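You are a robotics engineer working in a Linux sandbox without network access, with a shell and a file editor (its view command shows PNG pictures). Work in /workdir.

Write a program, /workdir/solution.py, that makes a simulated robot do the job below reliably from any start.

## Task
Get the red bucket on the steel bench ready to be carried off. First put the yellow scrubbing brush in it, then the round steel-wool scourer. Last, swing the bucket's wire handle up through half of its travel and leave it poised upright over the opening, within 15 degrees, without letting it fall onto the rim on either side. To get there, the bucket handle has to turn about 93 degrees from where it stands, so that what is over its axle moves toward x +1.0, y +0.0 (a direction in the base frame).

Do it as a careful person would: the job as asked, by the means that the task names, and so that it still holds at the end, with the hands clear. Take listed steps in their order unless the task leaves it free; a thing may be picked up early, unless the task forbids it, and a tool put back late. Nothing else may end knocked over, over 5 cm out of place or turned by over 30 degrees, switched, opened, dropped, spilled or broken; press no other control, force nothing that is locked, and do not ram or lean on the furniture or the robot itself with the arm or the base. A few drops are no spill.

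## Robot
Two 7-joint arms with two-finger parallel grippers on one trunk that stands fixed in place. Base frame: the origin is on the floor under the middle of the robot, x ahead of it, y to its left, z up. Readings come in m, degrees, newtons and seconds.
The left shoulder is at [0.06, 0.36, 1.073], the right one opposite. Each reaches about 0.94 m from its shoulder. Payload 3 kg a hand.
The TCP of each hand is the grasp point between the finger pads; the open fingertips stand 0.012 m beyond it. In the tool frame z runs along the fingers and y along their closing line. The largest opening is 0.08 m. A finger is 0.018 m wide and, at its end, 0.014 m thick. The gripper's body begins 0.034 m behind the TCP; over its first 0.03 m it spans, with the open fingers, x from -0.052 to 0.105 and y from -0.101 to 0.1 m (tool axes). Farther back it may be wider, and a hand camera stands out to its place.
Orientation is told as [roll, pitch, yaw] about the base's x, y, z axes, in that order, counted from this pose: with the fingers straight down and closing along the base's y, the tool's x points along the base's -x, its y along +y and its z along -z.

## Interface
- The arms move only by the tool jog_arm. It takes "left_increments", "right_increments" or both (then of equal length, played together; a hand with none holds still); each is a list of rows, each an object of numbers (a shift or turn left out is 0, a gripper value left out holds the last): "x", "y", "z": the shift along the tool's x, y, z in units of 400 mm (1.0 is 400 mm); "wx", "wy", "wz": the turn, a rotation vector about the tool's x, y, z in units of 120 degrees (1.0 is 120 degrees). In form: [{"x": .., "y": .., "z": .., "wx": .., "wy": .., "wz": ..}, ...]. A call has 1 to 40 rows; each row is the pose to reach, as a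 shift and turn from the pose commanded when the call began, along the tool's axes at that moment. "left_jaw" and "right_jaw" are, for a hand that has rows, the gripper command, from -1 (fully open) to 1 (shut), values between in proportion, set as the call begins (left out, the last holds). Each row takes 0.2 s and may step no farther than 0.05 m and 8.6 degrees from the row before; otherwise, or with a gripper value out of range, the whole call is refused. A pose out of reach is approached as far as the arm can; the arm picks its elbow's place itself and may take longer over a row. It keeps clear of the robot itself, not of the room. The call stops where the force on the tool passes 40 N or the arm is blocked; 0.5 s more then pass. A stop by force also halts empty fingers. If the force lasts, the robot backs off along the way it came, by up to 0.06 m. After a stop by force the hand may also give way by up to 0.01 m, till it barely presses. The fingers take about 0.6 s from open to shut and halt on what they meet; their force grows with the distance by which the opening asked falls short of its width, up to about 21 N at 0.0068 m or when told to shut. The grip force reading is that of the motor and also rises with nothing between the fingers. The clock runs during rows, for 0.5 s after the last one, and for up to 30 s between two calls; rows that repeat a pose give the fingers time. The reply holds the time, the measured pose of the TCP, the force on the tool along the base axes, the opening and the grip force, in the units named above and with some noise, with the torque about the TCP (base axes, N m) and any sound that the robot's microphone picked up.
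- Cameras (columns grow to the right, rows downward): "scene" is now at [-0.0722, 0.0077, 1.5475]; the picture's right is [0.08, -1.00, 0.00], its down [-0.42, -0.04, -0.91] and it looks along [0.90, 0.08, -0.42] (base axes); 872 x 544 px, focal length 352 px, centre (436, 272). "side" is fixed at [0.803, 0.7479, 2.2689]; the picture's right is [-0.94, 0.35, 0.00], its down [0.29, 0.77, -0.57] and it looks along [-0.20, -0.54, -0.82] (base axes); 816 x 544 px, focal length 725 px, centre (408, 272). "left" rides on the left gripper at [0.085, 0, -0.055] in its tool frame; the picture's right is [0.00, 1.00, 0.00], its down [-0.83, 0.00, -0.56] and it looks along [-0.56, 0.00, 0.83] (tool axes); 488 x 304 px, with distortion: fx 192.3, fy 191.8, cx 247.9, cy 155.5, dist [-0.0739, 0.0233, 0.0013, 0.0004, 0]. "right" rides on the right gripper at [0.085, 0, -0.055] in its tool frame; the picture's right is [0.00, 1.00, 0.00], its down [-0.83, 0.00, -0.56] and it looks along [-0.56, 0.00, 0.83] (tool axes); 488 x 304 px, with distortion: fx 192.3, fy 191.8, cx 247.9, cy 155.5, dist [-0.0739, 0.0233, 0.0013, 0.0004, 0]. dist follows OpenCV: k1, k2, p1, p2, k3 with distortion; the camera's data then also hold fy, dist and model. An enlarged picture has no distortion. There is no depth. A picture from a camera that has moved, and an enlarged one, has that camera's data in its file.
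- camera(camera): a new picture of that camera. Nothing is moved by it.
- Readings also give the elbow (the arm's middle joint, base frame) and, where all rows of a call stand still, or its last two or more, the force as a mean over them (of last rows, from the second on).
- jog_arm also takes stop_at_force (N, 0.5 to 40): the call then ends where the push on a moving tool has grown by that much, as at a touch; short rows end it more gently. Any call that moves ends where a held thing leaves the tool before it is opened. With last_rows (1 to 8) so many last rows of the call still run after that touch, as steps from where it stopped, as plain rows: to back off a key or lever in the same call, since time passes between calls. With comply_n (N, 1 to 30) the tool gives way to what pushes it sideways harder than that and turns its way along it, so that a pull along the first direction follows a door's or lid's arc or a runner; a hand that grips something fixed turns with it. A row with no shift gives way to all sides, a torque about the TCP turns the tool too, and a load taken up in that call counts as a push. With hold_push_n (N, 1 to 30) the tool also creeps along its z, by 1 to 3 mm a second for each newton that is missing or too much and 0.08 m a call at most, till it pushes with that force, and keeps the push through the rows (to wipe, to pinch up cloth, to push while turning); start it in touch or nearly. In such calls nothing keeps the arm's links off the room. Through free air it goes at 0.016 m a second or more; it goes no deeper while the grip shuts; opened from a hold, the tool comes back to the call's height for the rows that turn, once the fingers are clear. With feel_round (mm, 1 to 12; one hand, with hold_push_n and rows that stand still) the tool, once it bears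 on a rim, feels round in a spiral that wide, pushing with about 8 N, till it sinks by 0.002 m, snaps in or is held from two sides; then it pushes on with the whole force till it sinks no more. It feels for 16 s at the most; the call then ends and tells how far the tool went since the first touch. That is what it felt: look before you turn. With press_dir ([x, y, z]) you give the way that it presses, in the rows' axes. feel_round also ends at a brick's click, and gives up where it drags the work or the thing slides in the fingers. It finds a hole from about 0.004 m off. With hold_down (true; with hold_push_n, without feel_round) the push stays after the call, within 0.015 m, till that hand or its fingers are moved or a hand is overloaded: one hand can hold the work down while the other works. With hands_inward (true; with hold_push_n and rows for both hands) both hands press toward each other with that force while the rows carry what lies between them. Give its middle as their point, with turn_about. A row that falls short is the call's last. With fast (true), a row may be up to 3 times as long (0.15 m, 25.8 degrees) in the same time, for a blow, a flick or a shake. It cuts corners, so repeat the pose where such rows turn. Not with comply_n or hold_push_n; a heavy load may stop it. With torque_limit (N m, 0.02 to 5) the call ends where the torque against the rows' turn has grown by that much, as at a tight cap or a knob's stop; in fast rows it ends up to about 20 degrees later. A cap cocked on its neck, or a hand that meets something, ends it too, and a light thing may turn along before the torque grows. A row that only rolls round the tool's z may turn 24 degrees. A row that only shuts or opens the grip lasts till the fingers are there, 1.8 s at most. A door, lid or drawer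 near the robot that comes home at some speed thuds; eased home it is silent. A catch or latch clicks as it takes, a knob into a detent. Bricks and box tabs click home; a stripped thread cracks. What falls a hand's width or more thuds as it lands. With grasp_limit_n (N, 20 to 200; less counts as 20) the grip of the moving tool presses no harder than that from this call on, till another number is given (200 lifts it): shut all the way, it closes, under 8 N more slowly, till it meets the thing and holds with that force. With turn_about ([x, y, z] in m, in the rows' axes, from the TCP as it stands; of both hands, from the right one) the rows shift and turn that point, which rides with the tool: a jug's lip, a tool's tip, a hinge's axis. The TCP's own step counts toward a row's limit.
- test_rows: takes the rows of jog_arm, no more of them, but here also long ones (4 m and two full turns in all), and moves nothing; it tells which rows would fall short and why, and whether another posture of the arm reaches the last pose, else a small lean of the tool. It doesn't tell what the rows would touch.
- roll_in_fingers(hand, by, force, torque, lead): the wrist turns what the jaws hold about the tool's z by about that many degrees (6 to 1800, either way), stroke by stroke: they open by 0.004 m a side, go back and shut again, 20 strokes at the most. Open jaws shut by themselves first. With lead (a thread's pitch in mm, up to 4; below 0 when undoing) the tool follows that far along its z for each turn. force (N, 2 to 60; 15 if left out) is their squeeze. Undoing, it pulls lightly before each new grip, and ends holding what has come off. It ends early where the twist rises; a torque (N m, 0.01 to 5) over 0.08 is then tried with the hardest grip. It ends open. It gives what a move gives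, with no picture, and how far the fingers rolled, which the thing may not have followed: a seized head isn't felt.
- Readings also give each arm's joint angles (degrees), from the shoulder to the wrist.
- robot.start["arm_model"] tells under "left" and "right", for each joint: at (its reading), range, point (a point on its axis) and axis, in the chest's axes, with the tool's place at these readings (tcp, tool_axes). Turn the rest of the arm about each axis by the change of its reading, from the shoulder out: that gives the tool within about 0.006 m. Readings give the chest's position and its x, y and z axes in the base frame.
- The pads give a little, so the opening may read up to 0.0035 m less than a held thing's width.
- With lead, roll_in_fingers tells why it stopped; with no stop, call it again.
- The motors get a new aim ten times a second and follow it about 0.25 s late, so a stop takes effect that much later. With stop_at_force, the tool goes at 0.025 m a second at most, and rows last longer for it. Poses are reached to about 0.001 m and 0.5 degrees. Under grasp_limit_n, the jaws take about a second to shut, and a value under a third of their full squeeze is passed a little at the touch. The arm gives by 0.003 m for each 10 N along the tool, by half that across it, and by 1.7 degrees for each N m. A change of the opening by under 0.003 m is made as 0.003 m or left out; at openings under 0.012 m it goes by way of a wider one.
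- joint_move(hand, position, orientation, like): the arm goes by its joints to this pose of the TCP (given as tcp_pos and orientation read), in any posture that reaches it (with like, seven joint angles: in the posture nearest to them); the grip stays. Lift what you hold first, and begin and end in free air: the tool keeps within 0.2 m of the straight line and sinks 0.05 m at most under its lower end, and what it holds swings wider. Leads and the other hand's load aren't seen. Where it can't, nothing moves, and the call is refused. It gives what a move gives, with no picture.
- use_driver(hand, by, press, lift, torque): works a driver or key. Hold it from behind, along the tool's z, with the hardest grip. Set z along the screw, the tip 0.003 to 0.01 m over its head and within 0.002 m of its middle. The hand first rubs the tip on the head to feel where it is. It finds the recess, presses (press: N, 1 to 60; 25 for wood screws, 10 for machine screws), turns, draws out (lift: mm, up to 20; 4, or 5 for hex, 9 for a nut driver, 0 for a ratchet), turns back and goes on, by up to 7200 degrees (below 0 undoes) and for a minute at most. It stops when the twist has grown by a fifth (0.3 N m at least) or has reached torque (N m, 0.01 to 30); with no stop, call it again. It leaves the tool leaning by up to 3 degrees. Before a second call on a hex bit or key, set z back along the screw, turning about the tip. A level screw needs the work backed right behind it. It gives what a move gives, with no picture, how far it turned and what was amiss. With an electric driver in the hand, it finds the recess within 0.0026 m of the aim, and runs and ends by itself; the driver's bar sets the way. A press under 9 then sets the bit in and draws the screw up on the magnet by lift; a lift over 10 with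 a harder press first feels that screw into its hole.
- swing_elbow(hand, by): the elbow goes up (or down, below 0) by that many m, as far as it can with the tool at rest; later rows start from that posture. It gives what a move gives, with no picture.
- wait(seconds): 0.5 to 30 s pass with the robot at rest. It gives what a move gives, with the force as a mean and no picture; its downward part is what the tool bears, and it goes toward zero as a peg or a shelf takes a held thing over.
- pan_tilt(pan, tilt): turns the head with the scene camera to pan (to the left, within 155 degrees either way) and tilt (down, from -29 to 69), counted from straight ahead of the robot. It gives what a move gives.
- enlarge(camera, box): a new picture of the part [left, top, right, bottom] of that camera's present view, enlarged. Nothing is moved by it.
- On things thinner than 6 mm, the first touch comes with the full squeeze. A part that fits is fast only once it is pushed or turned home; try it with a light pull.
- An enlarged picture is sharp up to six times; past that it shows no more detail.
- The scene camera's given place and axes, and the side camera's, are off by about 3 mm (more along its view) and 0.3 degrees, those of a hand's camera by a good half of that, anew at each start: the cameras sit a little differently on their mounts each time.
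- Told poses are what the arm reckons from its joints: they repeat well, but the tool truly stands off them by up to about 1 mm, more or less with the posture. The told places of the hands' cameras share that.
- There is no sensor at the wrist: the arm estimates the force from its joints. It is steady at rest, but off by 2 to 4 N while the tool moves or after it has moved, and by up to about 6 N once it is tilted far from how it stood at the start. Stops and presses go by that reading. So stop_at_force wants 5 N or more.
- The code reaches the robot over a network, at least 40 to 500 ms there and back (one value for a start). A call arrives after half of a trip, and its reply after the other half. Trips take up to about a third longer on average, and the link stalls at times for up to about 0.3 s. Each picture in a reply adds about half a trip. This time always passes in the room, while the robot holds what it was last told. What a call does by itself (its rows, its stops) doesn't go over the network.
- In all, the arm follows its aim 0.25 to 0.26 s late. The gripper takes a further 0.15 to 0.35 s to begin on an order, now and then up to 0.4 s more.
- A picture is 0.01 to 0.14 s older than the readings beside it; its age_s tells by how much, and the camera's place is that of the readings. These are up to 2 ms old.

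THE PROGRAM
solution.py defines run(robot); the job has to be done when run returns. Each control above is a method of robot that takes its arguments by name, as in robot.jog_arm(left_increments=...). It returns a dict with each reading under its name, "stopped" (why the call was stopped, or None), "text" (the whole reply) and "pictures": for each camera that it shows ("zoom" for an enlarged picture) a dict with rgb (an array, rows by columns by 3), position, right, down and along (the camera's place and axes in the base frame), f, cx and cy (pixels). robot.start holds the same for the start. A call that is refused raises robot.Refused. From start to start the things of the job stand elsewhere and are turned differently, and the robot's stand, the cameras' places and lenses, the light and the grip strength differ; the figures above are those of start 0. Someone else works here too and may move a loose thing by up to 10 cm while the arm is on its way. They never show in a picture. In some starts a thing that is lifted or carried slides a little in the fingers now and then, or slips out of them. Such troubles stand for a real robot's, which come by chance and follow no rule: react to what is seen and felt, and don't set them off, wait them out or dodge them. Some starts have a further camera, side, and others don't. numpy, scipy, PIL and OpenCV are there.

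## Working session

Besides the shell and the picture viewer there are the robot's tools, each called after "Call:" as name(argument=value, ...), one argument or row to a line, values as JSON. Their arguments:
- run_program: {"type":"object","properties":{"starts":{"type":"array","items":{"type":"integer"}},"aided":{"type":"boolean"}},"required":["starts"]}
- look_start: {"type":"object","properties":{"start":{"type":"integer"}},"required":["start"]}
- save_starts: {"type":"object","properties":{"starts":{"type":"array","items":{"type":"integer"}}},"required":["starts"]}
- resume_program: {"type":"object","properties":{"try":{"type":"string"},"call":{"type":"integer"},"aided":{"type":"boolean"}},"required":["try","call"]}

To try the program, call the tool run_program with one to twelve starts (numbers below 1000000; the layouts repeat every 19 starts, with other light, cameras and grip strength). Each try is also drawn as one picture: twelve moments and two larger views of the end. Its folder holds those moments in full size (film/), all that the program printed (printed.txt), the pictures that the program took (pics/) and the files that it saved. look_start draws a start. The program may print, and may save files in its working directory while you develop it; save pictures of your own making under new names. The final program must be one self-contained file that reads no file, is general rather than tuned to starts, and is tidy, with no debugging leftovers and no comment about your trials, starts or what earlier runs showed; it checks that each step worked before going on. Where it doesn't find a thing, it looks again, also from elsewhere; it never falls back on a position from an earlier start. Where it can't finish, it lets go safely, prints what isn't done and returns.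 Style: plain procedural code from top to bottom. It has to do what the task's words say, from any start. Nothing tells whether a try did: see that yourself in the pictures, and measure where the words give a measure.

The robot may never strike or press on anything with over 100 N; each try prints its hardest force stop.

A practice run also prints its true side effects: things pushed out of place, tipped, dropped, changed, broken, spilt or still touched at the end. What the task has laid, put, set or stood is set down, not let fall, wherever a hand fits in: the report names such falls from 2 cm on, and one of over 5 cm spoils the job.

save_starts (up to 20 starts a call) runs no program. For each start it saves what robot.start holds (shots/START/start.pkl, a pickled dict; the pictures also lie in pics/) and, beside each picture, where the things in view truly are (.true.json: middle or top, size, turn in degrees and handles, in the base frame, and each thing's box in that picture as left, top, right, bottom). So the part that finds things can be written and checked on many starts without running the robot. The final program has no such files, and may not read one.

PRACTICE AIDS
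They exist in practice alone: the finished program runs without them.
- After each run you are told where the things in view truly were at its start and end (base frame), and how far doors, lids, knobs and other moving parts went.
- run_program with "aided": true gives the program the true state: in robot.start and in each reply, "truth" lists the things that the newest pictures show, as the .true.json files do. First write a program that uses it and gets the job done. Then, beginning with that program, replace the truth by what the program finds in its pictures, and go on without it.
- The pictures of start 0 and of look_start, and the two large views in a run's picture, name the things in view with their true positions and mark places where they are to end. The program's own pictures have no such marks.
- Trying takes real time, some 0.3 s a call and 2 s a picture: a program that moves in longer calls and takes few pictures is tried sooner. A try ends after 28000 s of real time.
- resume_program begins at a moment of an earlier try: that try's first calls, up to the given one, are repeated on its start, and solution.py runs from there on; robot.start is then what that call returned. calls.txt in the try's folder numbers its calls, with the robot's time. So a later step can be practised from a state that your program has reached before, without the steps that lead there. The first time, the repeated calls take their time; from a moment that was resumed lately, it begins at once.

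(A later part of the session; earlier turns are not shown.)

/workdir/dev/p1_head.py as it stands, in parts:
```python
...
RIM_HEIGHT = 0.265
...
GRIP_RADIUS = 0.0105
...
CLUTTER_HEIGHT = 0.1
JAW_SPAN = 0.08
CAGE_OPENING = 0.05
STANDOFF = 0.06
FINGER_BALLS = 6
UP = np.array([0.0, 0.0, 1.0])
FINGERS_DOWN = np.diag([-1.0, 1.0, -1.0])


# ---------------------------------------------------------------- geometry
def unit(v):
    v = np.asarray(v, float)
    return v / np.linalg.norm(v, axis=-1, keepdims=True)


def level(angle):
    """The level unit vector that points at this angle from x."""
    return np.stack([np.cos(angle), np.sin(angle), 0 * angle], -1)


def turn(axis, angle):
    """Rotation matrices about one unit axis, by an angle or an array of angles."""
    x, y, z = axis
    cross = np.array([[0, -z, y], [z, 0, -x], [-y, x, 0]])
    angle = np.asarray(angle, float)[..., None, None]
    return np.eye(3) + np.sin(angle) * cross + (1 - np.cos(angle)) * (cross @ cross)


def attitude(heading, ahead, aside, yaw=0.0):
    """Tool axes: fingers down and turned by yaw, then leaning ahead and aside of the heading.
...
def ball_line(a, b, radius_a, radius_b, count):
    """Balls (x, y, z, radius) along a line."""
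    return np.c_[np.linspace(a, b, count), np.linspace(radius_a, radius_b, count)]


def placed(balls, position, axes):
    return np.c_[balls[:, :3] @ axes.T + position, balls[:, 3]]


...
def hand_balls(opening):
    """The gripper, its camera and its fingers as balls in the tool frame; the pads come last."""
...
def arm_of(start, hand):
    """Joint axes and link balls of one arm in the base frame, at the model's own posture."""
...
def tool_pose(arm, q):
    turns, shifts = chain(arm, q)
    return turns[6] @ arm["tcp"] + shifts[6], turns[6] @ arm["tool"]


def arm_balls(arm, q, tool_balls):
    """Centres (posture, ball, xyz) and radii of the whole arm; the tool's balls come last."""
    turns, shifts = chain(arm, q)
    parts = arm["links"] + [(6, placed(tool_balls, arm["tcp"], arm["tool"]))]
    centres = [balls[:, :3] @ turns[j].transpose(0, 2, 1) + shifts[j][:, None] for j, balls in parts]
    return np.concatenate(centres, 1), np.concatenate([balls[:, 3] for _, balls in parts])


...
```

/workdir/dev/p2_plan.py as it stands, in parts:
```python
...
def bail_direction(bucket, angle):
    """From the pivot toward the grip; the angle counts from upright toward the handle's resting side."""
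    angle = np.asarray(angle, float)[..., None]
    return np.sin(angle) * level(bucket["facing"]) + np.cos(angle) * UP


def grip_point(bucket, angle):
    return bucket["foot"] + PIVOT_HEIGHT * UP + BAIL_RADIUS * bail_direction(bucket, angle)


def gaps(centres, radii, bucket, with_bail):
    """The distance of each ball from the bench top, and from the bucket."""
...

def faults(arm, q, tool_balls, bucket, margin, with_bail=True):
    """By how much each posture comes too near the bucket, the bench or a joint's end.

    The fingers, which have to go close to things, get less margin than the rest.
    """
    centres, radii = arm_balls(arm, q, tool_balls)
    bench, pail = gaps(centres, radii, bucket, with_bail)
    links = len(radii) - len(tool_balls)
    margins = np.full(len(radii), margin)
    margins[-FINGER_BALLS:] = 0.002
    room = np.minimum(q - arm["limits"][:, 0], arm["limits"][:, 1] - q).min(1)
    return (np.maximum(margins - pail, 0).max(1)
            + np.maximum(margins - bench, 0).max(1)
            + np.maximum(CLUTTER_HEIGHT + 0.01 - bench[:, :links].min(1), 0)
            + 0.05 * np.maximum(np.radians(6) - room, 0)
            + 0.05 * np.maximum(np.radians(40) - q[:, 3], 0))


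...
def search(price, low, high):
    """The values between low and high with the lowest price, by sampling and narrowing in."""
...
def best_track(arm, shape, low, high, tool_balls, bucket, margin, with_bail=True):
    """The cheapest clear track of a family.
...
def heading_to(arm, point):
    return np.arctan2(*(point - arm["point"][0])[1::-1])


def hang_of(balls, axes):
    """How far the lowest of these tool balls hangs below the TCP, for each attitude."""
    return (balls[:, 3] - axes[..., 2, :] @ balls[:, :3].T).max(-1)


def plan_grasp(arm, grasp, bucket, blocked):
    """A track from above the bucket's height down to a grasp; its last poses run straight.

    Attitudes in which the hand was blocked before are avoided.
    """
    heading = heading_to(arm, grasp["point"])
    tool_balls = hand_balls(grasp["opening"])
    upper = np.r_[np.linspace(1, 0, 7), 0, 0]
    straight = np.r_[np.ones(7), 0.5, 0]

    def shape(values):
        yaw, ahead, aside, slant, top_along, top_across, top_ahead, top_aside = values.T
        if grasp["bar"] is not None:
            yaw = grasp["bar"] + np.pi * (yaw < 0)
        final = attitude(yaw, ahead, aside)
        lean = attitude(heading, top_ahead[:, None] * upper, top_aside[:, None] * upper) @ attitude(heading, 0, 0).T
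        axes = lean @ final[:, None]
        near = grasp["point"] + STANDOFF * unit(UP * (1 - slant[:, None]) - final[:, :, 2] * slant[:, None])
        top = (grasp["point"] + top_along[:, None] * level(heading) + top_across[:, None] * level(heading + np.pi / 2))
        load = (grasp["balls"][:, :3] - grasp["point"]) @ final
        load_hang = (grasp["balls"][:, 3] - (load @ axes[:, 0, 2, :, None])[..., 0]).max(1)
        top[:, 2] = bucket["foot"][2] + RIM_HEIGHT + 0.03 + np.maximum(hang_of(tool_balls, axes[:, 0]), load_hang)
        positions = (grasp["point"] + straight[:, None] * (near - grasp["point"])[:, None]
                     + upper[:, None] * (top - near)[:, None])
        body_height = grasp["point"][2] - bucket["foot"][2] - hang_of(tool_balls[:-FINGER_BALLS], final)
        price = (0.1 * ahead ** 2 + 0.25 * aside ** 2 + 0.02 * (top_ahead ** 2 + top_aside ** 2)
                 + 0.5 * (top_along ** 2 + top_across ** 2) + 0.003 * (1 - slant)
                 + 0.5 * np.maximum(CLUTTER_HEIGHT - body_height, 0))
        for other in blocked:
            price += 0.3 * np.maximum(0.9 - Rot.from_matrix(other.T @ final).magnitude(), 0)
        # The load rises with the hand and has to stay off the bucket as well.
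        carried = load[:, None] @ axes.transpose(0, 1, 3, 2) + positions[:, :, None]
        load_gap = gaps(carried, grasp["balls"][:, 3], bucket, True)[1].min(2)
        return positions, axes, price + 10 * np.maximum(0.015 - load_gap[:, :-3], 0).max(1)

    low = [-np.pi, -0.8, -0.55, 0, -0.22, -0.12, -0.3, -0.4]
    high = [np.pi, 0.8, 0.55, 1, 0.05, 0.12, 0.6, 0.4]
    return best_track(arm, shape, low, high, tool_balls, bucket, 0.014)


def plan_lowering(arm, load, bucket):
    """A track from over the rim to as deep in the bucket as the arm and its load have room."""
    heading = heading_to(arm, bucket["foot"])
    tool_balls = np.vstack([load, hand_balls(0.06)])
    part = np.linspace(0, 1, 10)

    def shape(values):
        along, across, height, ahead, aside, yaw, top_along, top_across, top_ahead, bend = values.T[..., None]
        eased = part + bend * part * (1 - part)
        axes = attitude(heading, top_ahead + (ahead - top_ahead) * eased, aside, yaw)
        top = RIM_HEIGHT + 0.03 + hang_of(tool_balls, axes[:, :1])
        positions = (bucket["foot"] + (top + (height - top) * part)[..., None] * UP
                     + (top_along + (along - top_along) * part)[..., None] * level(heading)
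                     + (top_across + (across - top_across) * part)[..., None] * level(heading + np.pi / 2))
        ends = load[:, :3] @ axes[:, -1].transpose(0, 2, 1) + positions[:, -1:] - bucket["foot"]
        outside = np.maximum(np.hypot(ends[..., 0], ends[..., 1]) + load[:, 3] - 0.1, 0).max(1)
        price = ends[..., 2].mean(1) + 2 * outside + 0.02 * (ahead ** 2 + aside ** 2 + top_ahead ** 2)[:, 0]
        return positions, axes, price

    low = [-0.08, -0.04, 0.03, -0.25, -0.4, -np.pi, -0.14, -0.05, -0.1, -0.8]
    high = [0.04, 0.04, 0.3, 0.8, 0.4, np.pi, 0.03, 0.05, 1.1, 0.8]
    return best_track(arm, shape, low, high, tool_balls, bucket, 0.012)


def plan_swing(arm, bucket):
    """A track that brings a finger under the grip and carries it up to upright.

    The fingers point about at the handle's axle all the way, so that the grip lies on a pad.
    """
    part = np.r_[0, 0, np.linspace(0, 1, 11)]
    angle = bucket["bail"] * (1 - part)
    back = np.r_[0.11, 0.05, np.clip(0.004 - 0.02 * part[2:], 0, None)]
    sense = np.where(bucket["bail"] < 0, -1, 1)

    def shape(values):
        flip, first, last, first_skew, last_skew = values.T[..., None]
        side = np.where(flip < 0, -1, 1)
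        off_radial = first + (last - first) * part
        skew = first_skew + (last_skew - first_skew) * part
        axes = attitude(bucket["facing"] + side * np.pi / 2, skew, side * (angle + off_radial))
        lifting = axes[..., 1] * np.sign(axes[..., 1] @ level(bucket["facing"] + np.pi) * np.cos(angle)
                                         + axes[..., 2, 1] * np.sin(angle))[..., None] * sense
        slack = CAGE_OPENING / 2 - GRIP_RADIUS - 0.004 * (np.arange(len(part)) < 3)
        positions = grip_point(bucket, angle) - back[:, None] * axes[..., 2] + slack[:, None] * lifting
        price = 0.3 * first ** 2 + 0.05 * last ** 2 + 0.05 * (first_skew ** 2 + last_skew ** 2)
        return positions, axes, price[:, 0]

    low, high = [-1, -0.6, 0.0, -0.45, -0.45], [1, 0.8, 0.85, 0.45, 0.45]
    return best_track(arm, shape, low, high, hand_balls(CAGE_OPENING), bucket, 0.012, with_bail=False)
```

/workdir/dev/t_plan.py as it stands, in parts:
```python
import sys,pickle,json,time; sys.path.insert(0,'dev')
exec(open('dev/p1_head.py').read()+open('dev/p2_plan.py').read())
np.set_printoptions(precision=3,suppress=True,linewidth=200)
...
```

```bash
cd /workdir; python3 - <<'EOF'
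s=open('dev/p2_plan.py').read()
s=s.replace('''def faults(arm, q, tool_balls, bucket, margin, with_bail=True):
    """By how much each posture comes too near the bucket, the bench or a joint's end.

    The fingers, which have to go close to things, get less margin than the rest.
    """''','''def faults(arm, q, tool_balls, bucket, margin, with_bail=True):
    """By how much each posture comes too near the bucket, the bench or a joint's end.

    The fingers, which have to go close to things, get less margin than the rest.
    """''')
s=s.replace('''    margins[-FINGER_BALLS:] = 0.002
''','''    margins[-FINGER_BALLS:] = 0.004
''')
s=s.replace('''            + np.maximum(margins - bench, 0).max(1)
            + np.maximum(CLUTTER_HEIGHT + 0.01 - bench[:, :links].min(1), 0)
''','''            + np.maximum(0.7 * margins - bench, 0).max(1)
            + np.maximum(0.8 * CLUTTER_HEIGHT - bench[:, :links].min(1), 0)
''')
a=s.index('def plan_grasp'); b=s.index('def plan_lowering')
s=s[:a]+'''def plan_grasp(arm, grasp, bucket, blocked):
    """A track from above the bucket's height down to a grasp; its last three poses run straight.

    Attitudes in which the hand was blocked before are avoided.
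    """
    heading = heading_to(arm, grasp["point"])
    tool_balls = hand_balls(grasp["opening"])
    upper = np.r_[np.linspace(1, 0, 7), 0, 0]
    straight = np.r_[np.ones(7), 0.5, 0]

    def shape(values):
        yaw, ahead, aside, slant, slide, top_along, top_across, top_ahead, top_aside = values.T[..., None]
        if grasp["bar"] is not None:
            yaw = grasp["bar"] + np.pi * (yaw < 0)
        final = attitude(yaw, ahead, aside)[:, 0]
        lean = attitude(heading, top_ahead * upper, top_aside * upper) @ attitude(heading, 0, 0).T
        axes = lean @ final[:, None]
        point = grasp["point"] + slide * level(yaw[:, 0])
        near = point + STANDOFF * unit((1 - slant) * UP - slant * final[:, :, 2])
        load, sizes = (grasp["balls"][:, :3] - point[:, None]) @ final, grasp["balls"][:, 3]
        load_hang = (sizes - (load @ axes[:, 0, 2, :, None])[..., 0]).max(1)
        top = point + top_along * level(heading) + top_across * level(heading + np.pi / 2)
        top[:, 2] = bucket["foot"][2] + RIM_HEIGHT + 0.03 + np.maximum(hang_of(tool_balls, axes[:, 0]), load_hang)
        positions = (point[:, None] + straight[:, None] * (near - point)[:, None]
                     + upper[:, None] * (top - near)[:, None])
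        price = (0.1 * ahead ** 2 + 0.25 * aside ** 2 + 0.003 * (1 - slant) + 5 * np.abs(slide)
                 + 0.02 * (top_ahead ** 2 + top_aside ** 2) + 0.5 * (top_along ** 2 + top_across ** 2))[:, 0]
        body_height = point[:, 2] - bucket["foot"][2] - hang_of(tool_balls[:-FINGER_BALLS], final)
        price += 0.5 * np.maximum(CLUTTER_HEIGHT - body_height, 0)
        for other in blocked:
            price += 0.3 * np.maximum(0.9 - Rot.from_matrix(other.T @ final).magnitude(), 0)
        carried = load[:, None] @ axes.transpose(0, 1, 3, 2) + positions[:, :, None]
        load_gap = gaps(carried, sizes, bucket, True)[1].min(2)
        return positions, axes, price + 10 * np.maximum(0.015 - load_gap[:, :-3], 0).max(1)

    low = [-np.pi, -0.8, -0.55, 0, -0.007, -0.22, -0.15, -0.3, -0.4]
    high = [np.pi, 0.8, 0.55, 1, 0.007, 0.05, 0.15, 0.6, 0.4]
    return best_track(arm, shape, low, high, tool_balls, bucket, 0.013)


'''+s[b:]
a=s.index('def plan_swing')
s=s[:a]+'''def plan_swing(arm, bucket):
    """A track that brings a finger under the grip and carries the grip up to upright on its pad."""
    part = np.r_[0, 0, np.linspace(0, 1, 13)]
    angle = bucket["bail"] * (1 - part)
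    back = np.r_[0.11, 0.05, np.interp(np.abs(angle[2:]), np.radians([45, 65]), [0, 0.003])]
    slack = SWING_OPENING / 2 - GRIP_RADIUS - 0.006 * (part == 0)
    travel = bail_direction(bucket, angle - np.sign(bucket["bail"]) * np.pi / 2)

    def shape(values):
        flip, first, last, first_skew, last_skew = values.T[..., None]
        side = np.where(flip < 0, -1, 1)
        off_radial = first + (last - first) * part ** 2
        skew = first_skew + (last_skew - first_skew) * part
        axes = attitude(bucket["facing"] + side * np.pi / 2, skew, side * (angle + off_radial))
        lifting = axes[..., 1] * np.sign((axes[..., 1] * travel).sum(-1, keepdims=True))
        positions = grip_point(bucket, angle) - back[:, None] * axes[..., 2] + slack[:, None] * lifting
        price = 0.2 * (first + 0.45) ** 2 + 0.05 * last ** 2 + 0.1 * first_skew ** 2 + 0.03 * last_skew ** 2
        return positions, axes, price[:, 0]

    low, high = [-1, -0.7, 0.0, -0.3, -0.45], [1, 0.8, 0.85, 0.3, 0.45]
    return best_track(arm, shape, low, high, hand_balls(SWING_OPENING), bucket, 0.012, with_bail=False)


'''
open('dev/p2_plan.py','w').write(s)
s=open('dev/p1_head.py').read().replace('CAGE_OPENING = 0.05','SWING_OPENING = 0.07')
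open('dev/p1_head.py','w').write(s)
EOF
python3 dev/t_plan.py s 6 7 8 10; python3 dev/t_plan.py h 0 1 10 12 17
cat > dev/p3_move.py <<'EOF'
# ---------------------------------------------------------------- moving

def pose_of(job, hand):
    angles = job["reading"][hand + "_orientation"]
    return np.array(job["reading"][hand + "_tcp_pos"]), Rot.from_euler("xyz", angles, True).as_matrix() @ FINGERS_DOWN


def posture_of(job, hand):
    return np.radians(job["reading"][hand + "_joint angles"])


def opening_of(job, hand):
    return job["reading"][hand + "_width"]


def set_jaws(job, hand, opening, rows=3):
    jaw = float(np.clip(1 - 2 * opening / JAW_SPAN, -1, 1))
    job["reading"] = job["robot"].jog_arm(**{hand + "_increments": [{}] * rows, hand + "_jaw": jaw})


def glide(job, hand, positions, axes, step=0.025, guard=None):
    """Move the tool through these poses. Tells whether it got to the last one."""
    poses = []
    here, facing = pose_of(job, hand)
    for position, attitude_there in zip(positions, axes):
        spin = Rot.from_matrix(facing.T @ attitude_there).as_rotvec()
        count = int(max(np.linalg.norm(position - here), 0.2 * np.linalg.norm(spin)) / step) + 1
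        for part in np.arange(1, count + 1) / count:
            poses.append((here + part * (position - here), facing @ Rot.from_rotvec(part * spin).as_matrix()))
        here, facing = position, attitude_there
    options = {"stop_at_force": guard} if guard else {}
    for first in range(0, len(poses), 40):
        here, facing = pose_of(job, hand)
        rows = []
        for position, attitude_there in poses[first:first + 40]:
            shift = (position - here) @ facing / 0.4
            spin = Rot.from_matrix(facing.T @ attitude_there).as_rotvec(degrees=True) / 120
            rows.append(dict(zip(("x", "y", "z", "wx", "wy", "wz"), np.r_[shift, spin].tolist())))
        job["reading"] = job["robot"].jog_arm(**{hand + "_increments": rows}, **options)
        trace(job, hand, "glide", positions[-1])
        if job["reading"]["stopped"]:
            return False
    return np.linalg.norm(pose_of(job, hand)[0] - positions[-1]) < 0.008


def hop(job, arm, q):
    """One move by the joints. Tells whether the arm got there."""
    position, axes = (x[0] for x in tool_pose(arm, q[None]))
    with warnings.catch_warnings():
        warnings.simplefilter("ignore")
        angles = Rot.from_matrix(axes @ FINGERS_DOWN).as_euler("xyz", degrees=True)
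    try:
        job["reading"] = job["robot"].joint_move(hand=arm["hand"], position=position.tolist(),
                                                 orientation=angles.tolist(), like=np.degrees(q).tolist())
    except job["robot"].Refused as refusal:
        print("refused", refusal)
        return False
    trace(job, arm["hand"], "hop", position, q)
    return not job["reading"]["stopped"]


def travel(job, arm, goal, load=NO_LOAD):
    """Go to a posture through free air, by way of a higher one where the direct way is too low."""
    start, bucket = posture_of(job, arm["hand"]), job["bucket"]
    tool_balls = np.vstack([load, hand_balls(JAW_SPAN)])
    part = np.linspace(0, 1, 12)[:, None]

    def price(bends):
        via = ((start + goal) / 2 + bends)[:, None]
        q = np.concatenate([start + part * (via - start), via + part * (goal - via)], 1)
        centres, radii = arm_balls(arm, q.reshape(-1, 7), tool_balls)
        bench, pail = (gap.reshape(q.shape[:2] + (-1,)) for gap in gaps(centres, radii, bucket, True))
        lowest, nearest = bench[..., -len(tool_balls):].min(2), pail.min(2)
        too_low = np.minimum(lowest[:, [0, -1]].min(1) - 0.01, TRAVEL_HEIGHT) - lowest.min(1)
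        too_near = np.minimum(nearest[:, [0, -1]].min(1) - 0.002, 0.03) - nearest.min(1)
        beyond = np.maximum(arm["limits"][:, 0] + 0.05 - via, via - arm["limits"][:, 1] + 0.05).max((1, 2))
        return np.linalg.norm(bends, axis=1) + 100 * np.maximum([too_low, too_near, beyond], 0).sum(0)

    bend = np.zeros((1, 7))
    if price(bend)[0] > 0:
        bend = search(price, [-0.5] * 7, [0.5] * 7)
    via = (start + goal) / 2 + bend[0]
    if bend.any() or np.abs(goal - start).max() > 1.5:
        return hop(job, arm, via) and hop(job, arm, goal)
    return hop(job, arm, goal)


def park(job, hand):
    return travel(job, job["arms"][hand], PARKED)


EOF
python3 - <<'EOF'
s=open('/workdir/dev/p1_head.py').read()
s=s.replace('FINGER_BALLS = 6\n','FINGER_BALLS = 6\nTRAVEL_HEIGHT = 0.27\nPARKED = np.radians([-20.0, -25, 0, 105, 0, 90, -20])\nNO_LOAD = np.zeros((0, 4))\n')
open('/workdir/dev/p1_head.py','w').write(s)
EOF
cat > dev/a1.py <<'EOF'
import pickle
LOG = []
def trace(job, hand, what, p, q=None):
    r = job['reading']
    print('%6.1f' % r['time_s'], hand, what, 'err', np.round(np.array(r[hand + '_tcp_pos']) - p, 4), 'F', r[hand + '_ft_force'], 'w', r[hand + '_width'],
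          '' if q is None else np.round(np.array(r[hand + '_joint angles']) - np.degrees(q)), r['stopped'] or '', [l for l in r['text'].split('\n') if l.startswith('heard')] or '')
BRUSH = np.vstack([ball_line((-0.07,y,z),(0.07,y,z),0.013,0.013,6) for y in(-0.019,0.019) for z in (0.013,0.03)]+[ball_line((-0.05,0,0.075),(0.05,0,0.075),0.011,0.011,4)])
SC = np.array([[0.019*np.cos(a),0.019*np.sin(a),0.0175,0.0175] for a in np.arange(6)*np.pi/3])
def peek(job, cam, tag):
    r = job['robot'].camera(camera=cam)
    T = {t['name']: t for t in r['truth']}
    job['T'].update(T)
    LOG.append((tag, cam, r['pictures'][cam], dict(job['T']), {k: v for k, v in job['reading'].items() if k not in ('pictures', 'truth')}))
    b = job['T']['bucket']
    job['bucket'] = dict(foot=np.array(b['centre'][:2] + [0.855]), facing=np.radians(b['yaw'] - 90), bail=np.radians(job['T']['bucket handle']['now']))
def grasp_of(job, name):
    t = job['T'][name]; f = np.array(t['centre'][:2] + [0.855]); y = np.radians(t['yaw'])
    if name == 'steel scourer':
        return dict(point=f + 0.022 * UP, bar=None, opening=0.08, balls=placed(SC, f, np.eye(3)))
    return dict(point=f + 0.075 * UP - 0.004 * level(y), bar=y, opening=0.06, balls=placed(BRUSH, f, turn(UP, y)))
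def run(robot):
    try:
        main(robot)
    finally:
        pickle.dump(LOG, open('log.pkl', 'wb'))
def main(robot):
    job = dict(robot=robot, reading=robot.start, arms={h: arm_of(robot.start, h) for h in ('left', 'right')}, T={})
    peek(job, 'scene', 'start')
    for h in ('left', 'right'):
        park(job, h); peek(job, h, 'parked')
    peek(job, 'scene', 'parked')
    for name, hand in (('scrubbing brush', 'right'), ('steel scourer', 'left')):
        arm = job['arms'][hand]
        for attempt in range(3):
            g = grasp_of(job, name)
            t = plan_grasp(arm, g, job['bucket'], []); print(name, t['price'], t['fault'])
            set_jaws(job, hand, g['opening'], 1)
            travel(job, arm, t['q'][0]); peek(job, hand, name + ' gate')
            ok = True
            for a, b in ((1, 7), (7, 9)):
                if np.linalg.norm(grasp_of(job, name)['point'] - g['point']) > 0.004:
                    ok = False; print('moved', g['point'], grasp_of(job, name)['point'], job['bucket']); break
                ok = glide(job, hand, t['positions'][a:b], t['axes'][a:b], guard=8); peek(job, hand, name + ' %d' % b)
                if not ok: break
            if ok and np.linalg.norm(grasp_of(job, name)['point'] - g['point']) < 0.006:
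                set_jaws(job, hand, 0, 6); print('width', opening_of(job, hand), job['reading'][hand + '_finger_force'])
                load = placed(g['balls'] - np.r_[t['positions'][-1], 0], 0, t['axes'][-1].T)
                ok = glide(job, hand, t['positions'][-2::-1], t['axes'][-2::-1]); peek(job, hand, name + ' lifted')
                if ok and opening_of(job, hand) > 0.01:
                    t = plan_lowering(arm, load, job['bucket']); print('lower', t['price'], t['fault'])
                    ok = travel(job, arm, t['q'][0], load); peek(job, hand, name + ' over'); peek(job, 'scene', name + ' over')
                    if opening_of(job, hand) > 0.01:
                        glide(job, hand, t['positions'][1:], t['axes'][1:], guard=7); peek(job, hand, name + ' in')
                        print(job['T'][name], job['bucket'])
                        set_jaws(job, hand, 0.06 if hand == 'right' else 0.08, 6); trace(job, hand, 'let go', t['positions'][-1])
                        k = np.argmin(np.linalg.norm(t['positions'] - pose_of(job, hand)[0], axis=1))
                        glide(job, hand, t['positions'][k::-1], t['axes'][k::-1]); peek(job, hand, name + ' out')
                        print(job['T'][name], job['bucket'])
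                        break
                print('LOST'); park(job, hand); peek(job, 'scene', 'lost'); peek(job, hand, 'lost'); print(job['T'][name])
            else:
                k = np.argmin(np.linalg.norm(t['positions'] - pose_of(job, hand)[0], axis=1))
                glide(job, hand, t['positions'][k::-1], t['axes'][k::-1]); peek(job, hand, name + ' back')
        park(job, hand)
    peek(job, 'scene', 'before swing')
    t = min((plan_swing(a, job['bucket']) for a in job['arms'].values()), key=lambda t: t['price']); print('swing', t['price'], t['fault'])
    arm = t['arm']; hand = arm['hand']
    set_jaws(job, hand, SWING_OPENING, 1)
    travel(job, arm, t['q'][0]); peek(job, hand, 'swing gate')
    for a, b in ((1, 2), (2, 3), (3, 6), (6, 11), (11, 15)):
        glide(job, hand, t['positions'][a:b], t['axes'][a:b], step=0.01); peek(job, hand, 'swing %d' % b); print(job['bucket'], np.degrees(job['bucket']['bail']))
    p, R = pose_of(job, hand)
    lift = R[:, 1] * np.sign(R[0, 1])
    glide(job, hand, [p - 0.01 * lift, p - 0.01 * lift - 0.1 * R[:, 2]], [R, R]); peek(job, hand, 'swing out'); print(np.degrees(job['bucket']['bail']))
    park(job, hand); peek(job, 'scene', 'end'); print(np.degrees(job['bucket']['bail']))
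EOF
cat dev/p1_head.py dev/p2_plan.py dev/p3_move.py dev/a1.py > solution.py
```

```text
6 scour left price 0.059 fault 0.0000 tilt 38->26 top [-0.011  0.004  0.299] [  -7   46    9   49   -4   47 -181] [  -5   72    6   40   -5   42 -181] 1.7s
7 scour left price 0.058 fault 0.0000 tilt 33->21 top [-0.04   0.065  0.299] [-12 -41  28 147  41  43 -41] [  2  12  23 147  -2   1  -6] 1.5s
8 scour left price 0.123 fault 0.0006 tilt 37->26 top [-0.079  0.046  0.304] [-120   35  134  139  -10   34  -19] [-24  27  35 131 -25   3 -11] 1.7s
10 scour left price 0.054 fault 0.0000 tilt 37->23 top [-0.013 -0.009  0.3  ] [ -13   43   14   54   -9   47 -181] [ -11   72   12   40   -9   46 -183] 1.6s
0 swing left price 0.003 fault 0.0000 tilt 67->7 top [-0.264 -0.002 -0.096] [ 14 -31  21 150 -86  25  20] [ 21  33   1  46   0  93 -69] 2.4s
0 swing right price 0.012 fault 0.0000 tilt 67->28 top [-0.263  0.    -0.103] [ 61  -2  -2 124 -84  53  23] [ 31  41   5  40   0  71 -59] 2.4s
1 swing left price 0.526 fault 0.0231 tilt 84->53 top [-0.268 -0.019 -0.142] [110  36 -73 111 -81  36  38] [ 26  53   1  31   5  43 -77] 2.4s
1 swing right price 0.033 fault 0.0000 tilt 67->46 top [-0.258 -0.    -0.111] [  61   -3  -30  124 -100   30   23] [ 18  46   5  40   0  49 -77] 2.1s
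10 swing left price 0.011 fault 0.0000 tilt 66->24 top [-0.261 -0.001 -0.102] [  21  -17    1  138 -105   21   25] [ 14  40   2  41   0  75 -76] 2.0s
10 swing right price 0.786 fault 0.0357 tilt 89->52 top [-0.272  0.002 -0.152] [121  69 -90 112 -52  14  33] [ 41  49 -14  38   3  43 -64] 2.0s
12 swing left price 0.023 fault 0.0000 tilt 67->38 top [-0.26  -0.    -0.107] [ 55  -4 -14 126 -94  38  22] [ 22  44   5  40   0  59 -71] 2.0s
12 swing right price 0.023 fault 0.0000 tilt 67->38 top [-0.26   0.    -0.108] [ 58  -4 -17 126 -94  38  23] [ 24  44   2  40   0  59 -70] 1.9s
17 swing left price 0.003 fault 0.0000 tilt 67->7 top [-0.264  0.    -0.096] [ 34 -23  20 144 -80  43  22] [ 28  34   3  46   0  94 -60] 2.1s
17 swing right price 0.003 fault 0.0000 tilt 67->7 top [-0.264  0.    -0.095] [ 35 -23  20 144 -80  43  22] [ 28  34   3  45   0  94 -60] 2.0s
```

Call:
run_program(
  starts=[0],
  aided=true,
)

```text
start 0: the program ran to its end; ended at 166 s after 64 calls; force stops 0; side effects: none; picture: runs/005_start0/film.png
truly, at the start (base frame, m): scrubbing brush middle [0.69, -0.424, 0.897], turned -126.0 degrees; bucket middle [0.705, 0.099, 0.987], turned -90.0 degrees; steel scourer middle [0.591, 0.31, 0.872], turned -58.0 degrees; bucket handle middle [0.572, 0.099, 1.093], turned to 93.0 degrees (shut 93.0, open -93.0)
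truly, at the end (base frame, m): scrubbing brush middle [0.699, 0.103, 0.901], turned 29.0 degrees; bucket middle [0.705, 0.099, 0.987], turned -90.0 degrees; steel scourer middle [0.691, 0.106, 0.96], turned -56.0 degrees; bucket handle middle [0.705, 0.099, 1.233], turned to 0.0 degrees (shut 93.0, open -93.0)
truly, parts that move: bucket handle turns from 93 (shut) to -93 (open) degrees: 93 at the start, 0 to 93 on the way, 0 at the end; utensil drawer slides from 0 (shut) to 400 (open) mm: 0 at the start, 0 to 0 on the way, 0 at the end; cutlery drawer slides from 0 (shut) to 400 (open) mm: 0 at the start, 0 to 0 on the way, 0 at the end; dish soap pump slides from 0 (shut) to 20 (open) mm: -0 at the start, -0 to -0 on the way, -0 at the end; sanitiser pump slides from 0 (shut) to 20 (open) mm: -0 at the start, -0 to -0 on the way, -0 at the end
23   
lower 0.10144832662633778 0.0
 109.8 left hop err [-0.0004 -0.0005 -0.0002] F [-2.0, -0.8, 0.1] w 0.0423 [-1.  0.  1. -0. -0.  0.  0.]  
 121.1 left glide err [0.0017 0.0007 0.008 ] F [-0.3, -2.3, 1.0] w 0.0423  stopped in row 9 (left hand): the force on the tool changed by as much as was asked; the commanded pose now lies on the row's line, as far along as the tool got 
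{'name': 'steel scourer', 'centre': [0.7, 0.103, 0.961], 'size': [0.074, 0.074, 0.035], 'yaw': -59.0, 'tilt': 6, 'foot_top_z': [0.939, 0.984]} {'foot': array([0.705, 0.099, 0.855]), 'facing': np.float64(-3.141592653589793), 'bail': np.float64(1.6231562043547265)}
 124.4 left let go err [0.0018 0.0006 0.0081] F [-0.3, -2.2, 1.0] w 0.0801   
 127.4 left glide err [-0.0004  0.001   0.0002] F [0.9, -1.5, 1.9] w 0.0801   
{'name': 'steel scourer', 'centre': [0.697, 0.107, 0.96], 'size': [0.074, 0.074, 0.035], 'yaw': -58.0, 'tilt': 10, 'foot_top_z': [0.936, 0.984]} {'foot': array([0.705, 0.099, 0.855]), 'facing': np.float64(-3.141592653589793), 'bail': np.float64(1.6231562043547265)}
 131.2 left hop err [ 0.0011 -0.0005  0.0002] F [-2.8, -1.3, 1.7] w 0.0801 [ 0.  0.  0. -0. -0. -0.  0.]  
swing 0.00319329658604524 0.0
 141.8 left hop err [-0.0003 -0.0001 -0.0003] F [1.6, -2.1, -0.5] w 0.07 [-0. -0.  1.  0.  0.  0. -0.]  
 144.9 left glide err [ 0.0006 -0.0003  0.0003] F [0.5, -2.3, 1.9] w 0.07   
{'foot': array([0.705, 0.099, 0.855]), 'facing': np.float64(-3.141592653589793), 'bail': np.float64(1.6231562043547265)} 93.0
 147.6 left glide err [-0.0004  0.0002  0.0004] F [0.5, -2.7, 1.2] w 0.07   
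{'foot': array([0.705, 0.099, 0.855]), 'facing': np.float64(-3.141592653589793), 'bail': np.float64(1.6231562043547265)} 93.0
 151.2 left glide err [-0.0006 -0.0004 -0.0008] F [-1.6, -3.4, 1.7] w 0.0703   
{'foot': array([0.705, 0.099, 0.855]), 'facing': np.float64(-3.141592653589793), 'bail': np.float64(1.2304571226560024)} 70.5
 155.1 left glide err [0.0003 0.0009 0.0014] F [-1.1, -2.3, 0.8] w 0.07   
{'foot': array([0.705, 0.099, 0.855]), 'facing': np.float64(-3.141592653589793), 'bail': np.float64(0.5410520681182421)} 31.0
 158.3 left glide err [-0.0002 -0.0003  0.0004] F [-1.8, -0.9, 1.0] w 0.07   
{'foot': array([0.705, 0.099, 0.855]), 'facing': np.float64(-3.141592653589793), 'bail': np.float64(0.0)} 0.0
 160.9 left glide err [ 0.0058 -0.0025 -0.0577] F [-0.5, 0.4, 1.4] w 0.07   
0.0
 165.0 left hop err [-0.0001  0.0008  0.0006] F [-1.2, -2.2, 0.7] w 0.07 [ 1.  0. -1. -0. -0. -0.  0.]  
0.0
```

```bash
cd /workdir; head -32 runs/005_start0/printed.txt | cut -c1-260
```

```text
   3.3 left hop err [ 0.0001  0.0006 -0.0001] F [-0.4, -1.9, -1.4] w 0.0801 [-0.  0.  0. -0.  0.  0.  0.]  
   6.9 right hop err [-0.0002 -0.0001 -0.0002] F [-0.1, -0.9, -0.3] w 0.0801 [-0.  0. -0. -0.  0.  0.  0.]  
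scrubbing brush 0.002378322946458872 0.0
  14.1 right hop err [-0.0002  0.0002  0.0004] F [-0.9, -1.7, 0.7] w 0.0599 [-2.  0.  3. -0. -1.  0.  0.]  
  25.3 right glide err [ 0.0008 -0.     -0.0008] F [0.0, -1.8, 3.2] w 0.0599   
  29.4 right glide err [ 0.0002 -0.0001  0.0003] F [0.5, -1.3, 2.3] w 0.0599   
width 0.0255 21.1
  36.8 right glide err [-0.0008 -0.0012 -0.0005] F [-0.8, -1.0, 0.0] w 0.0255   
lower 0.07991365759019814 0.0
  45.1 right hop err [0.0006 0.     0.0002] F [-1.4, -2.8, -1.6] w 0.0255 [-2.  0.  2. -0. -1.  0.  0.]  
  47.6 right hop err [-0.0002  0.0002  0.0006] F [0.7, -1.1, -0.5] w 0.0255 [-2. -0.  3.  0. -2. -0.  1.]  
  61.6 right glide err [-0.0009  0.0001 -0.0012] F [-0.3, -1.4, -1.0] w 0.0255   
{'name': 'scrubbing brush', 'centre': [0.699, 0.102, 0.932], 'size': [0.163, 0.063, 0.084], 'yaw': 27.0, 'tilt': 5, 'foot_top_z': [0.884, 0.981], 'handles': [[0.694, 0.097, 0.966]]} {'foot': array([0.705, 0.099, 0.855]), 'facing': np.float64(-3.141592653589793
  64.8 right let go err [-0.0011  0.0004 -0.0009] F [0.2, -2.2, 1.5] w 0.0596   
  69.5 right glide err [-0.0005 -0.0015 -0.    ] F [-0.9, -2.1, 0.3] w 0.0596   
{'name': 'scrubbing brush', 'centre': [0.698, 0.103, 0.901], 'size': [0.163, 0.063, 0.084], 'yaw': 29.0, 'tilt': 0, 'foot_top_z': [0.859, 0.943], 'handles': [[0.69, 0.098, 0.934]]} {'foot': array([0.705, 0.099, 0.855]), 'facing': np.float64(-3.141592653589793)
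  73.2 right hop err [-0.0002 -0.0004 -0.    ] F [-1.4, -1.2, 0.6] w 0.0596 [ 7. -0. -7.  0. -0. -0. -0.]  
  76.2 right hop err [-0.0001 -0.0003  0.0005] F [-0.3, -0.3, 1.6] w 0.0596 [ 0.  0.  0. -0.  0.  0.  0.]  
steel scourer 0.023156109348577984 0.0
  81.7 left hop err [-0.0001  0.0015 -0.0006] F [-1.7, -1.6, 2.4] w 0.0801 [-2. -0.  2.  0.  0. -0.  0.]  
  93.6 left glide err [-0.0002 -0.0021  0.0006] F [0.6, -1.9, 0.9] w 0.0801   
  97.7 left glide err [ 0.0004 -0.0003  0.0004] F [0.1, -2.7, 1.2] w 0.0801   
width 0.0468 16.1
 105.3 left glide err [ 0.0001 -0.0004  0.0003] F [0.2, -1.6, 0.6] w 0.0423   
lower 0.10144832662633778 0.0
 109.8 left hop err [-0.0004 -0.0005 -0.0002] F [-2.0, -0.8, 0.1] w 0.0423 [-1.  0.  1. -0. -0.  0.  0.]  
 121.1 left glide err [0.0017 0.0007 0.008 ] F [-0.3, -2.3, 1.0] w 0.0423  stopped in row 9 (left hand): the force on the tool changed by as much as was asked; the commanded pose now lies on the row's line, as far along as the tool got 
{'name': 'steel scourer', 'centre': [0.7, 0.103, 0.961], 'size': [0.074, 0.074, 0.035], 'yaw': -59.0, 'tilt': 6, 'foot_top_z': [0.939, 0.984]} {'foot': array([0.705, 0.099, 0.855]), 'facing': np.float64(-3.141592653589793), 'bail': np.float64(1.623156204354726
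 124.4 left let go err [0.0018 0.0006 0.0081] F [-0.3, -2.2, 1.0] w 0.0801   
 127.4 left glide err [-0.0004  0.001   0.0002] F [0.9, -1.5, 1.9] w 0.0801   
{'name': 'steel scourer', 'centre': [0.697, 0.107, 0.96], 'size': [0.074, 0.074, 0.035], 'yaw': -58.0, 'tilt': 10, 'foot_top_z': [0.936, 0.984]} {'foot': array([0.705, 0.099, 0.855]), 'facing': np.float64(-3.141592653589793), 'bail': np.float64(1.6231562043547
 131.2 left hop err [ 0.0011 -0.0005  0.0002] F [-2.8, -1.3, 1.7] w 0.0801 [ 0.  0.  0. -0. -0. -0.  0.]  
```

View /workdir/runs/005_start0/film.png

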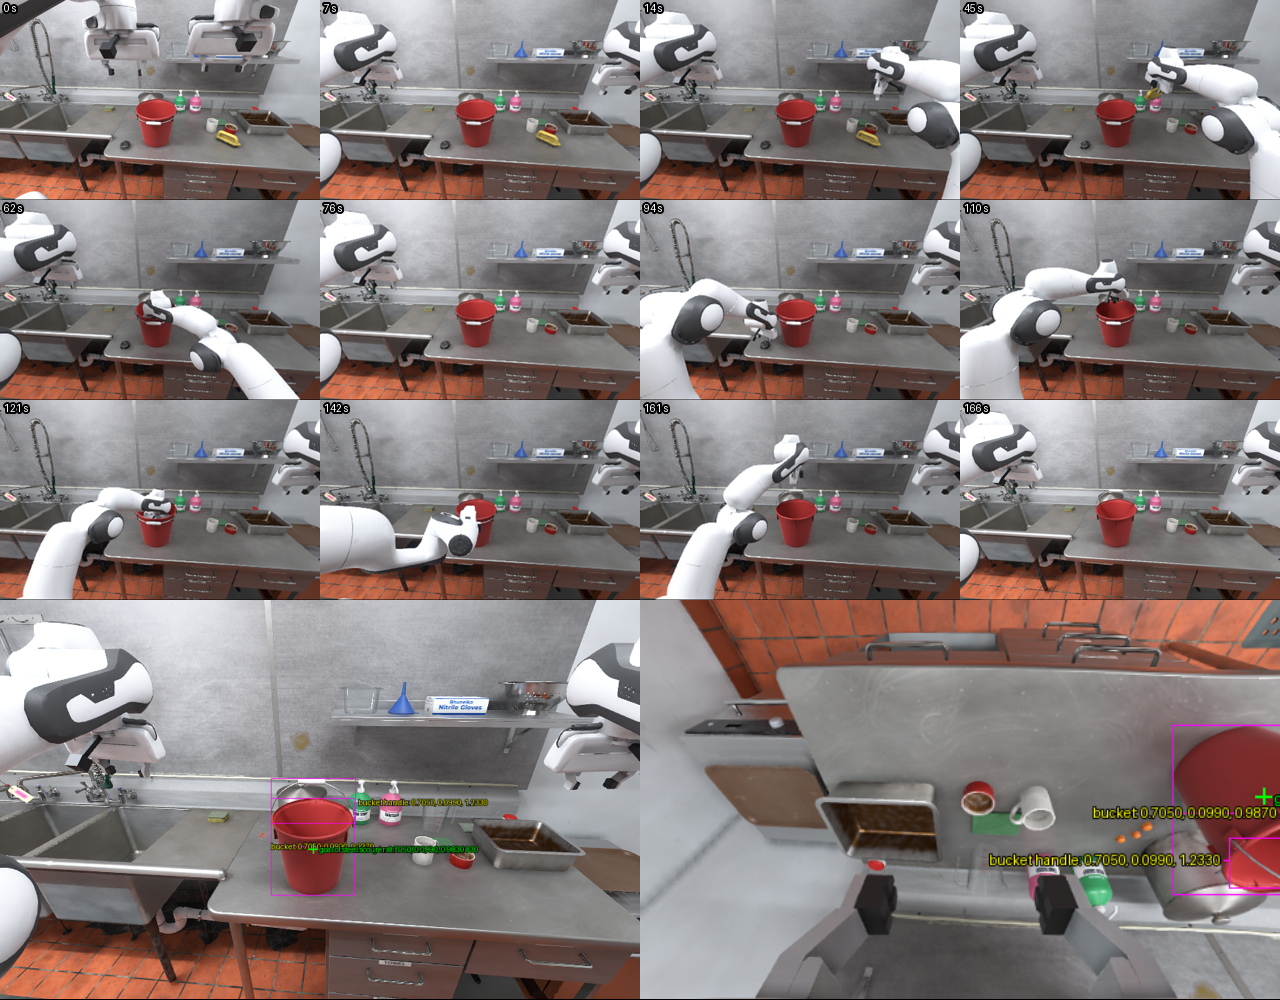

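```bash
cd /workdir; python3 - <<'EOF'
s=open('dev/p2_plan.py').read()
a=s.index('def plan_swing')
s=s[:a]+'''def plan_swing(arm, bucket):
    """A track that brings a finger under the grip and carries the grip up to upright on its pad.

    Its first three poses come up to the grip, its last two draw the fingers off it.
    """
    part = np.r_[0, 0, np.linspace(0, 1, 13), 1, 1]
    angle = bucket["bail"] * (1 - part)
    back = np.r_[0.11, 0.05, np.interp(np.abs(angle[2:-2]), np.radians([45, 65]), [0, 0.003]), 0.002, 0.05]
    slack = SWING_OPENING / 2 - GRIP_RADIUS - np.r_[0.006, 0.006, 0.006, np.zeros(12), 0.015, 0.025]
    travel = bail_direction(bucket, angle - np.sign(bucket["bail"]) * np.pi / 2)

    def shape(values):
        flip, first, last, first_skew, last_skew = values.T[..., None]
        side = np.where(flip < 0, -1, 1)
        off_radial = first + (last - first) * part ** 2
        skew = first_skew + (last_skew - first_skew) * part
        axes = attitude(bucket["facing"] + side * np.pi / 2, skew, side * (angle + off_radial))
        lifting = axes[..., 1] * np.sign((axes[..., 1] * travel).sum(-1, keepdims=True))
        positions = grip_point(bucket, angle) - back[:, None] * axes[..., 2] + slack[:, None] * lifting
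        price = 0.2 * (first + 0.45) ** 2 + 0.05 * last ** 2 + 0.1 * first_skew ** 2 + 0.03 * last_skew ** 2
        return positions, axes, price[:, 0]

    low, high = [-1, -0.7, 0.0, -0.3, -0.45], [1, 0.8, 0.85, 0.3, 0.45]
    return best_track(arm, shape, low, high, hand_balls(SWING_OPENING), bucket, 0.012, with_bail=False)


'''
s=s.replace('''def plan_lowering(arm, load, bucket):
    """A track from over the rim to as deep in the bucket as the arm and its load have room."""''','''def plan_lowering(arm, load, bucket, ridge):
    """A track from over the rim to as deep in the bucket as the arm and its load have room.

    ridge holds points of what already lies there that the load should not come to balance on.
    """''')
s=s.replace('''        return positions, axes, price

    low = [-0.08''','''        if len(ridge):
            beside = np.linalg.norm((ends.mean(1) + bucket["foot"])[:, None, :2] - ridge[:, :2], axis=2).min(1)
            price += 3 * np.maximum(0.035 - beside, 0)
        return positions, axes, price

    low = [-0.08''')
s=s.replace('[-0.08, -0.04, 0.03, -0.25, -0.4,','[-0.08, -0.06, 0.03, -0.3, -0.45,').replace('[0.04, 0.04, 0.3, 0.8, 0.4, np.pi','[0.06, 0.06, 0.3, 0.8, 0.45, np.pi')
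open('dev/p2_plan.py','w').write(s)
s=open('dev/a1.py').read()
s=s.replace("t = plan_lowering(arm, load, job['bucket'])","br = job['T']['scrubbing brush']; ridge = np.array(br['centre']) + np.linspace(-0.06, 0.05, 12)[:, None] * level(np.radians(br['yaw'])) if hand == 'left' else []\n                    t = plan_lowering(arm, load, job['bucket'], ridge)")
s=s.replace("((1, 2), (2, 3), (3, 6), (6, 11), (11, 15))","((1, 2), (2, 3), (3, 15), (15, 17))").replace("print(job['bucket'], np.degrees(job['bucket']['bail']))","print(job['bucket']['foot'], np.degrees(job['bucket']['bail']))")
a=s.index("    p, R = pose_of(job, hand)\n    lift"); b=s.index("    park(job, hand); peek(job, 'scene', 'end')")
s=s[:a]+s[b:]
s=s.replace("print(job['T'][name], job['bucket'])","print(name, job['T'][name]['centre'], job['T'][name]['tilt'], job['bucket']['foot'])")
s=s.replace("def run(robot):\n    try:\n        main(robot)\n    finally:\n","def run(robot):\n    import io, contextlib\n    try:\n        with open('out.txt', 'w') as f, contextlib.redirect_stdout(f):\n            main(robot)\n    finally:\n")
open('dev/a1.py','w').write(s)
EOF
cat dev/p1_head.py dev/p2_plan.py dev/p3_move.py dev/a1.py > solution.py; python3 dev/t_plan.py h 1 10 | cut -c1-100
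```

```text
1 swing left price 1.137 fault 0.0513 tilt 101->47 top [-0.22  -0.026 -0.19 ] [  43   21   10  115 -
1 swing right price 0.033 fault 0.0000 tilt 67->45 top [-0.207  0.012 -0.129] [  70   -3  -38  124 -
10 swing left price 0.012 fault 0.0000 tilt 66->24 top [-0.219 -0.011 -0.137] [  18  -17    4  138 -
10 swing right price 1.027 fault 0.0477 tilt 88->50 top [-0.218  0.018 -0.163] [  35   21   27  108 
```

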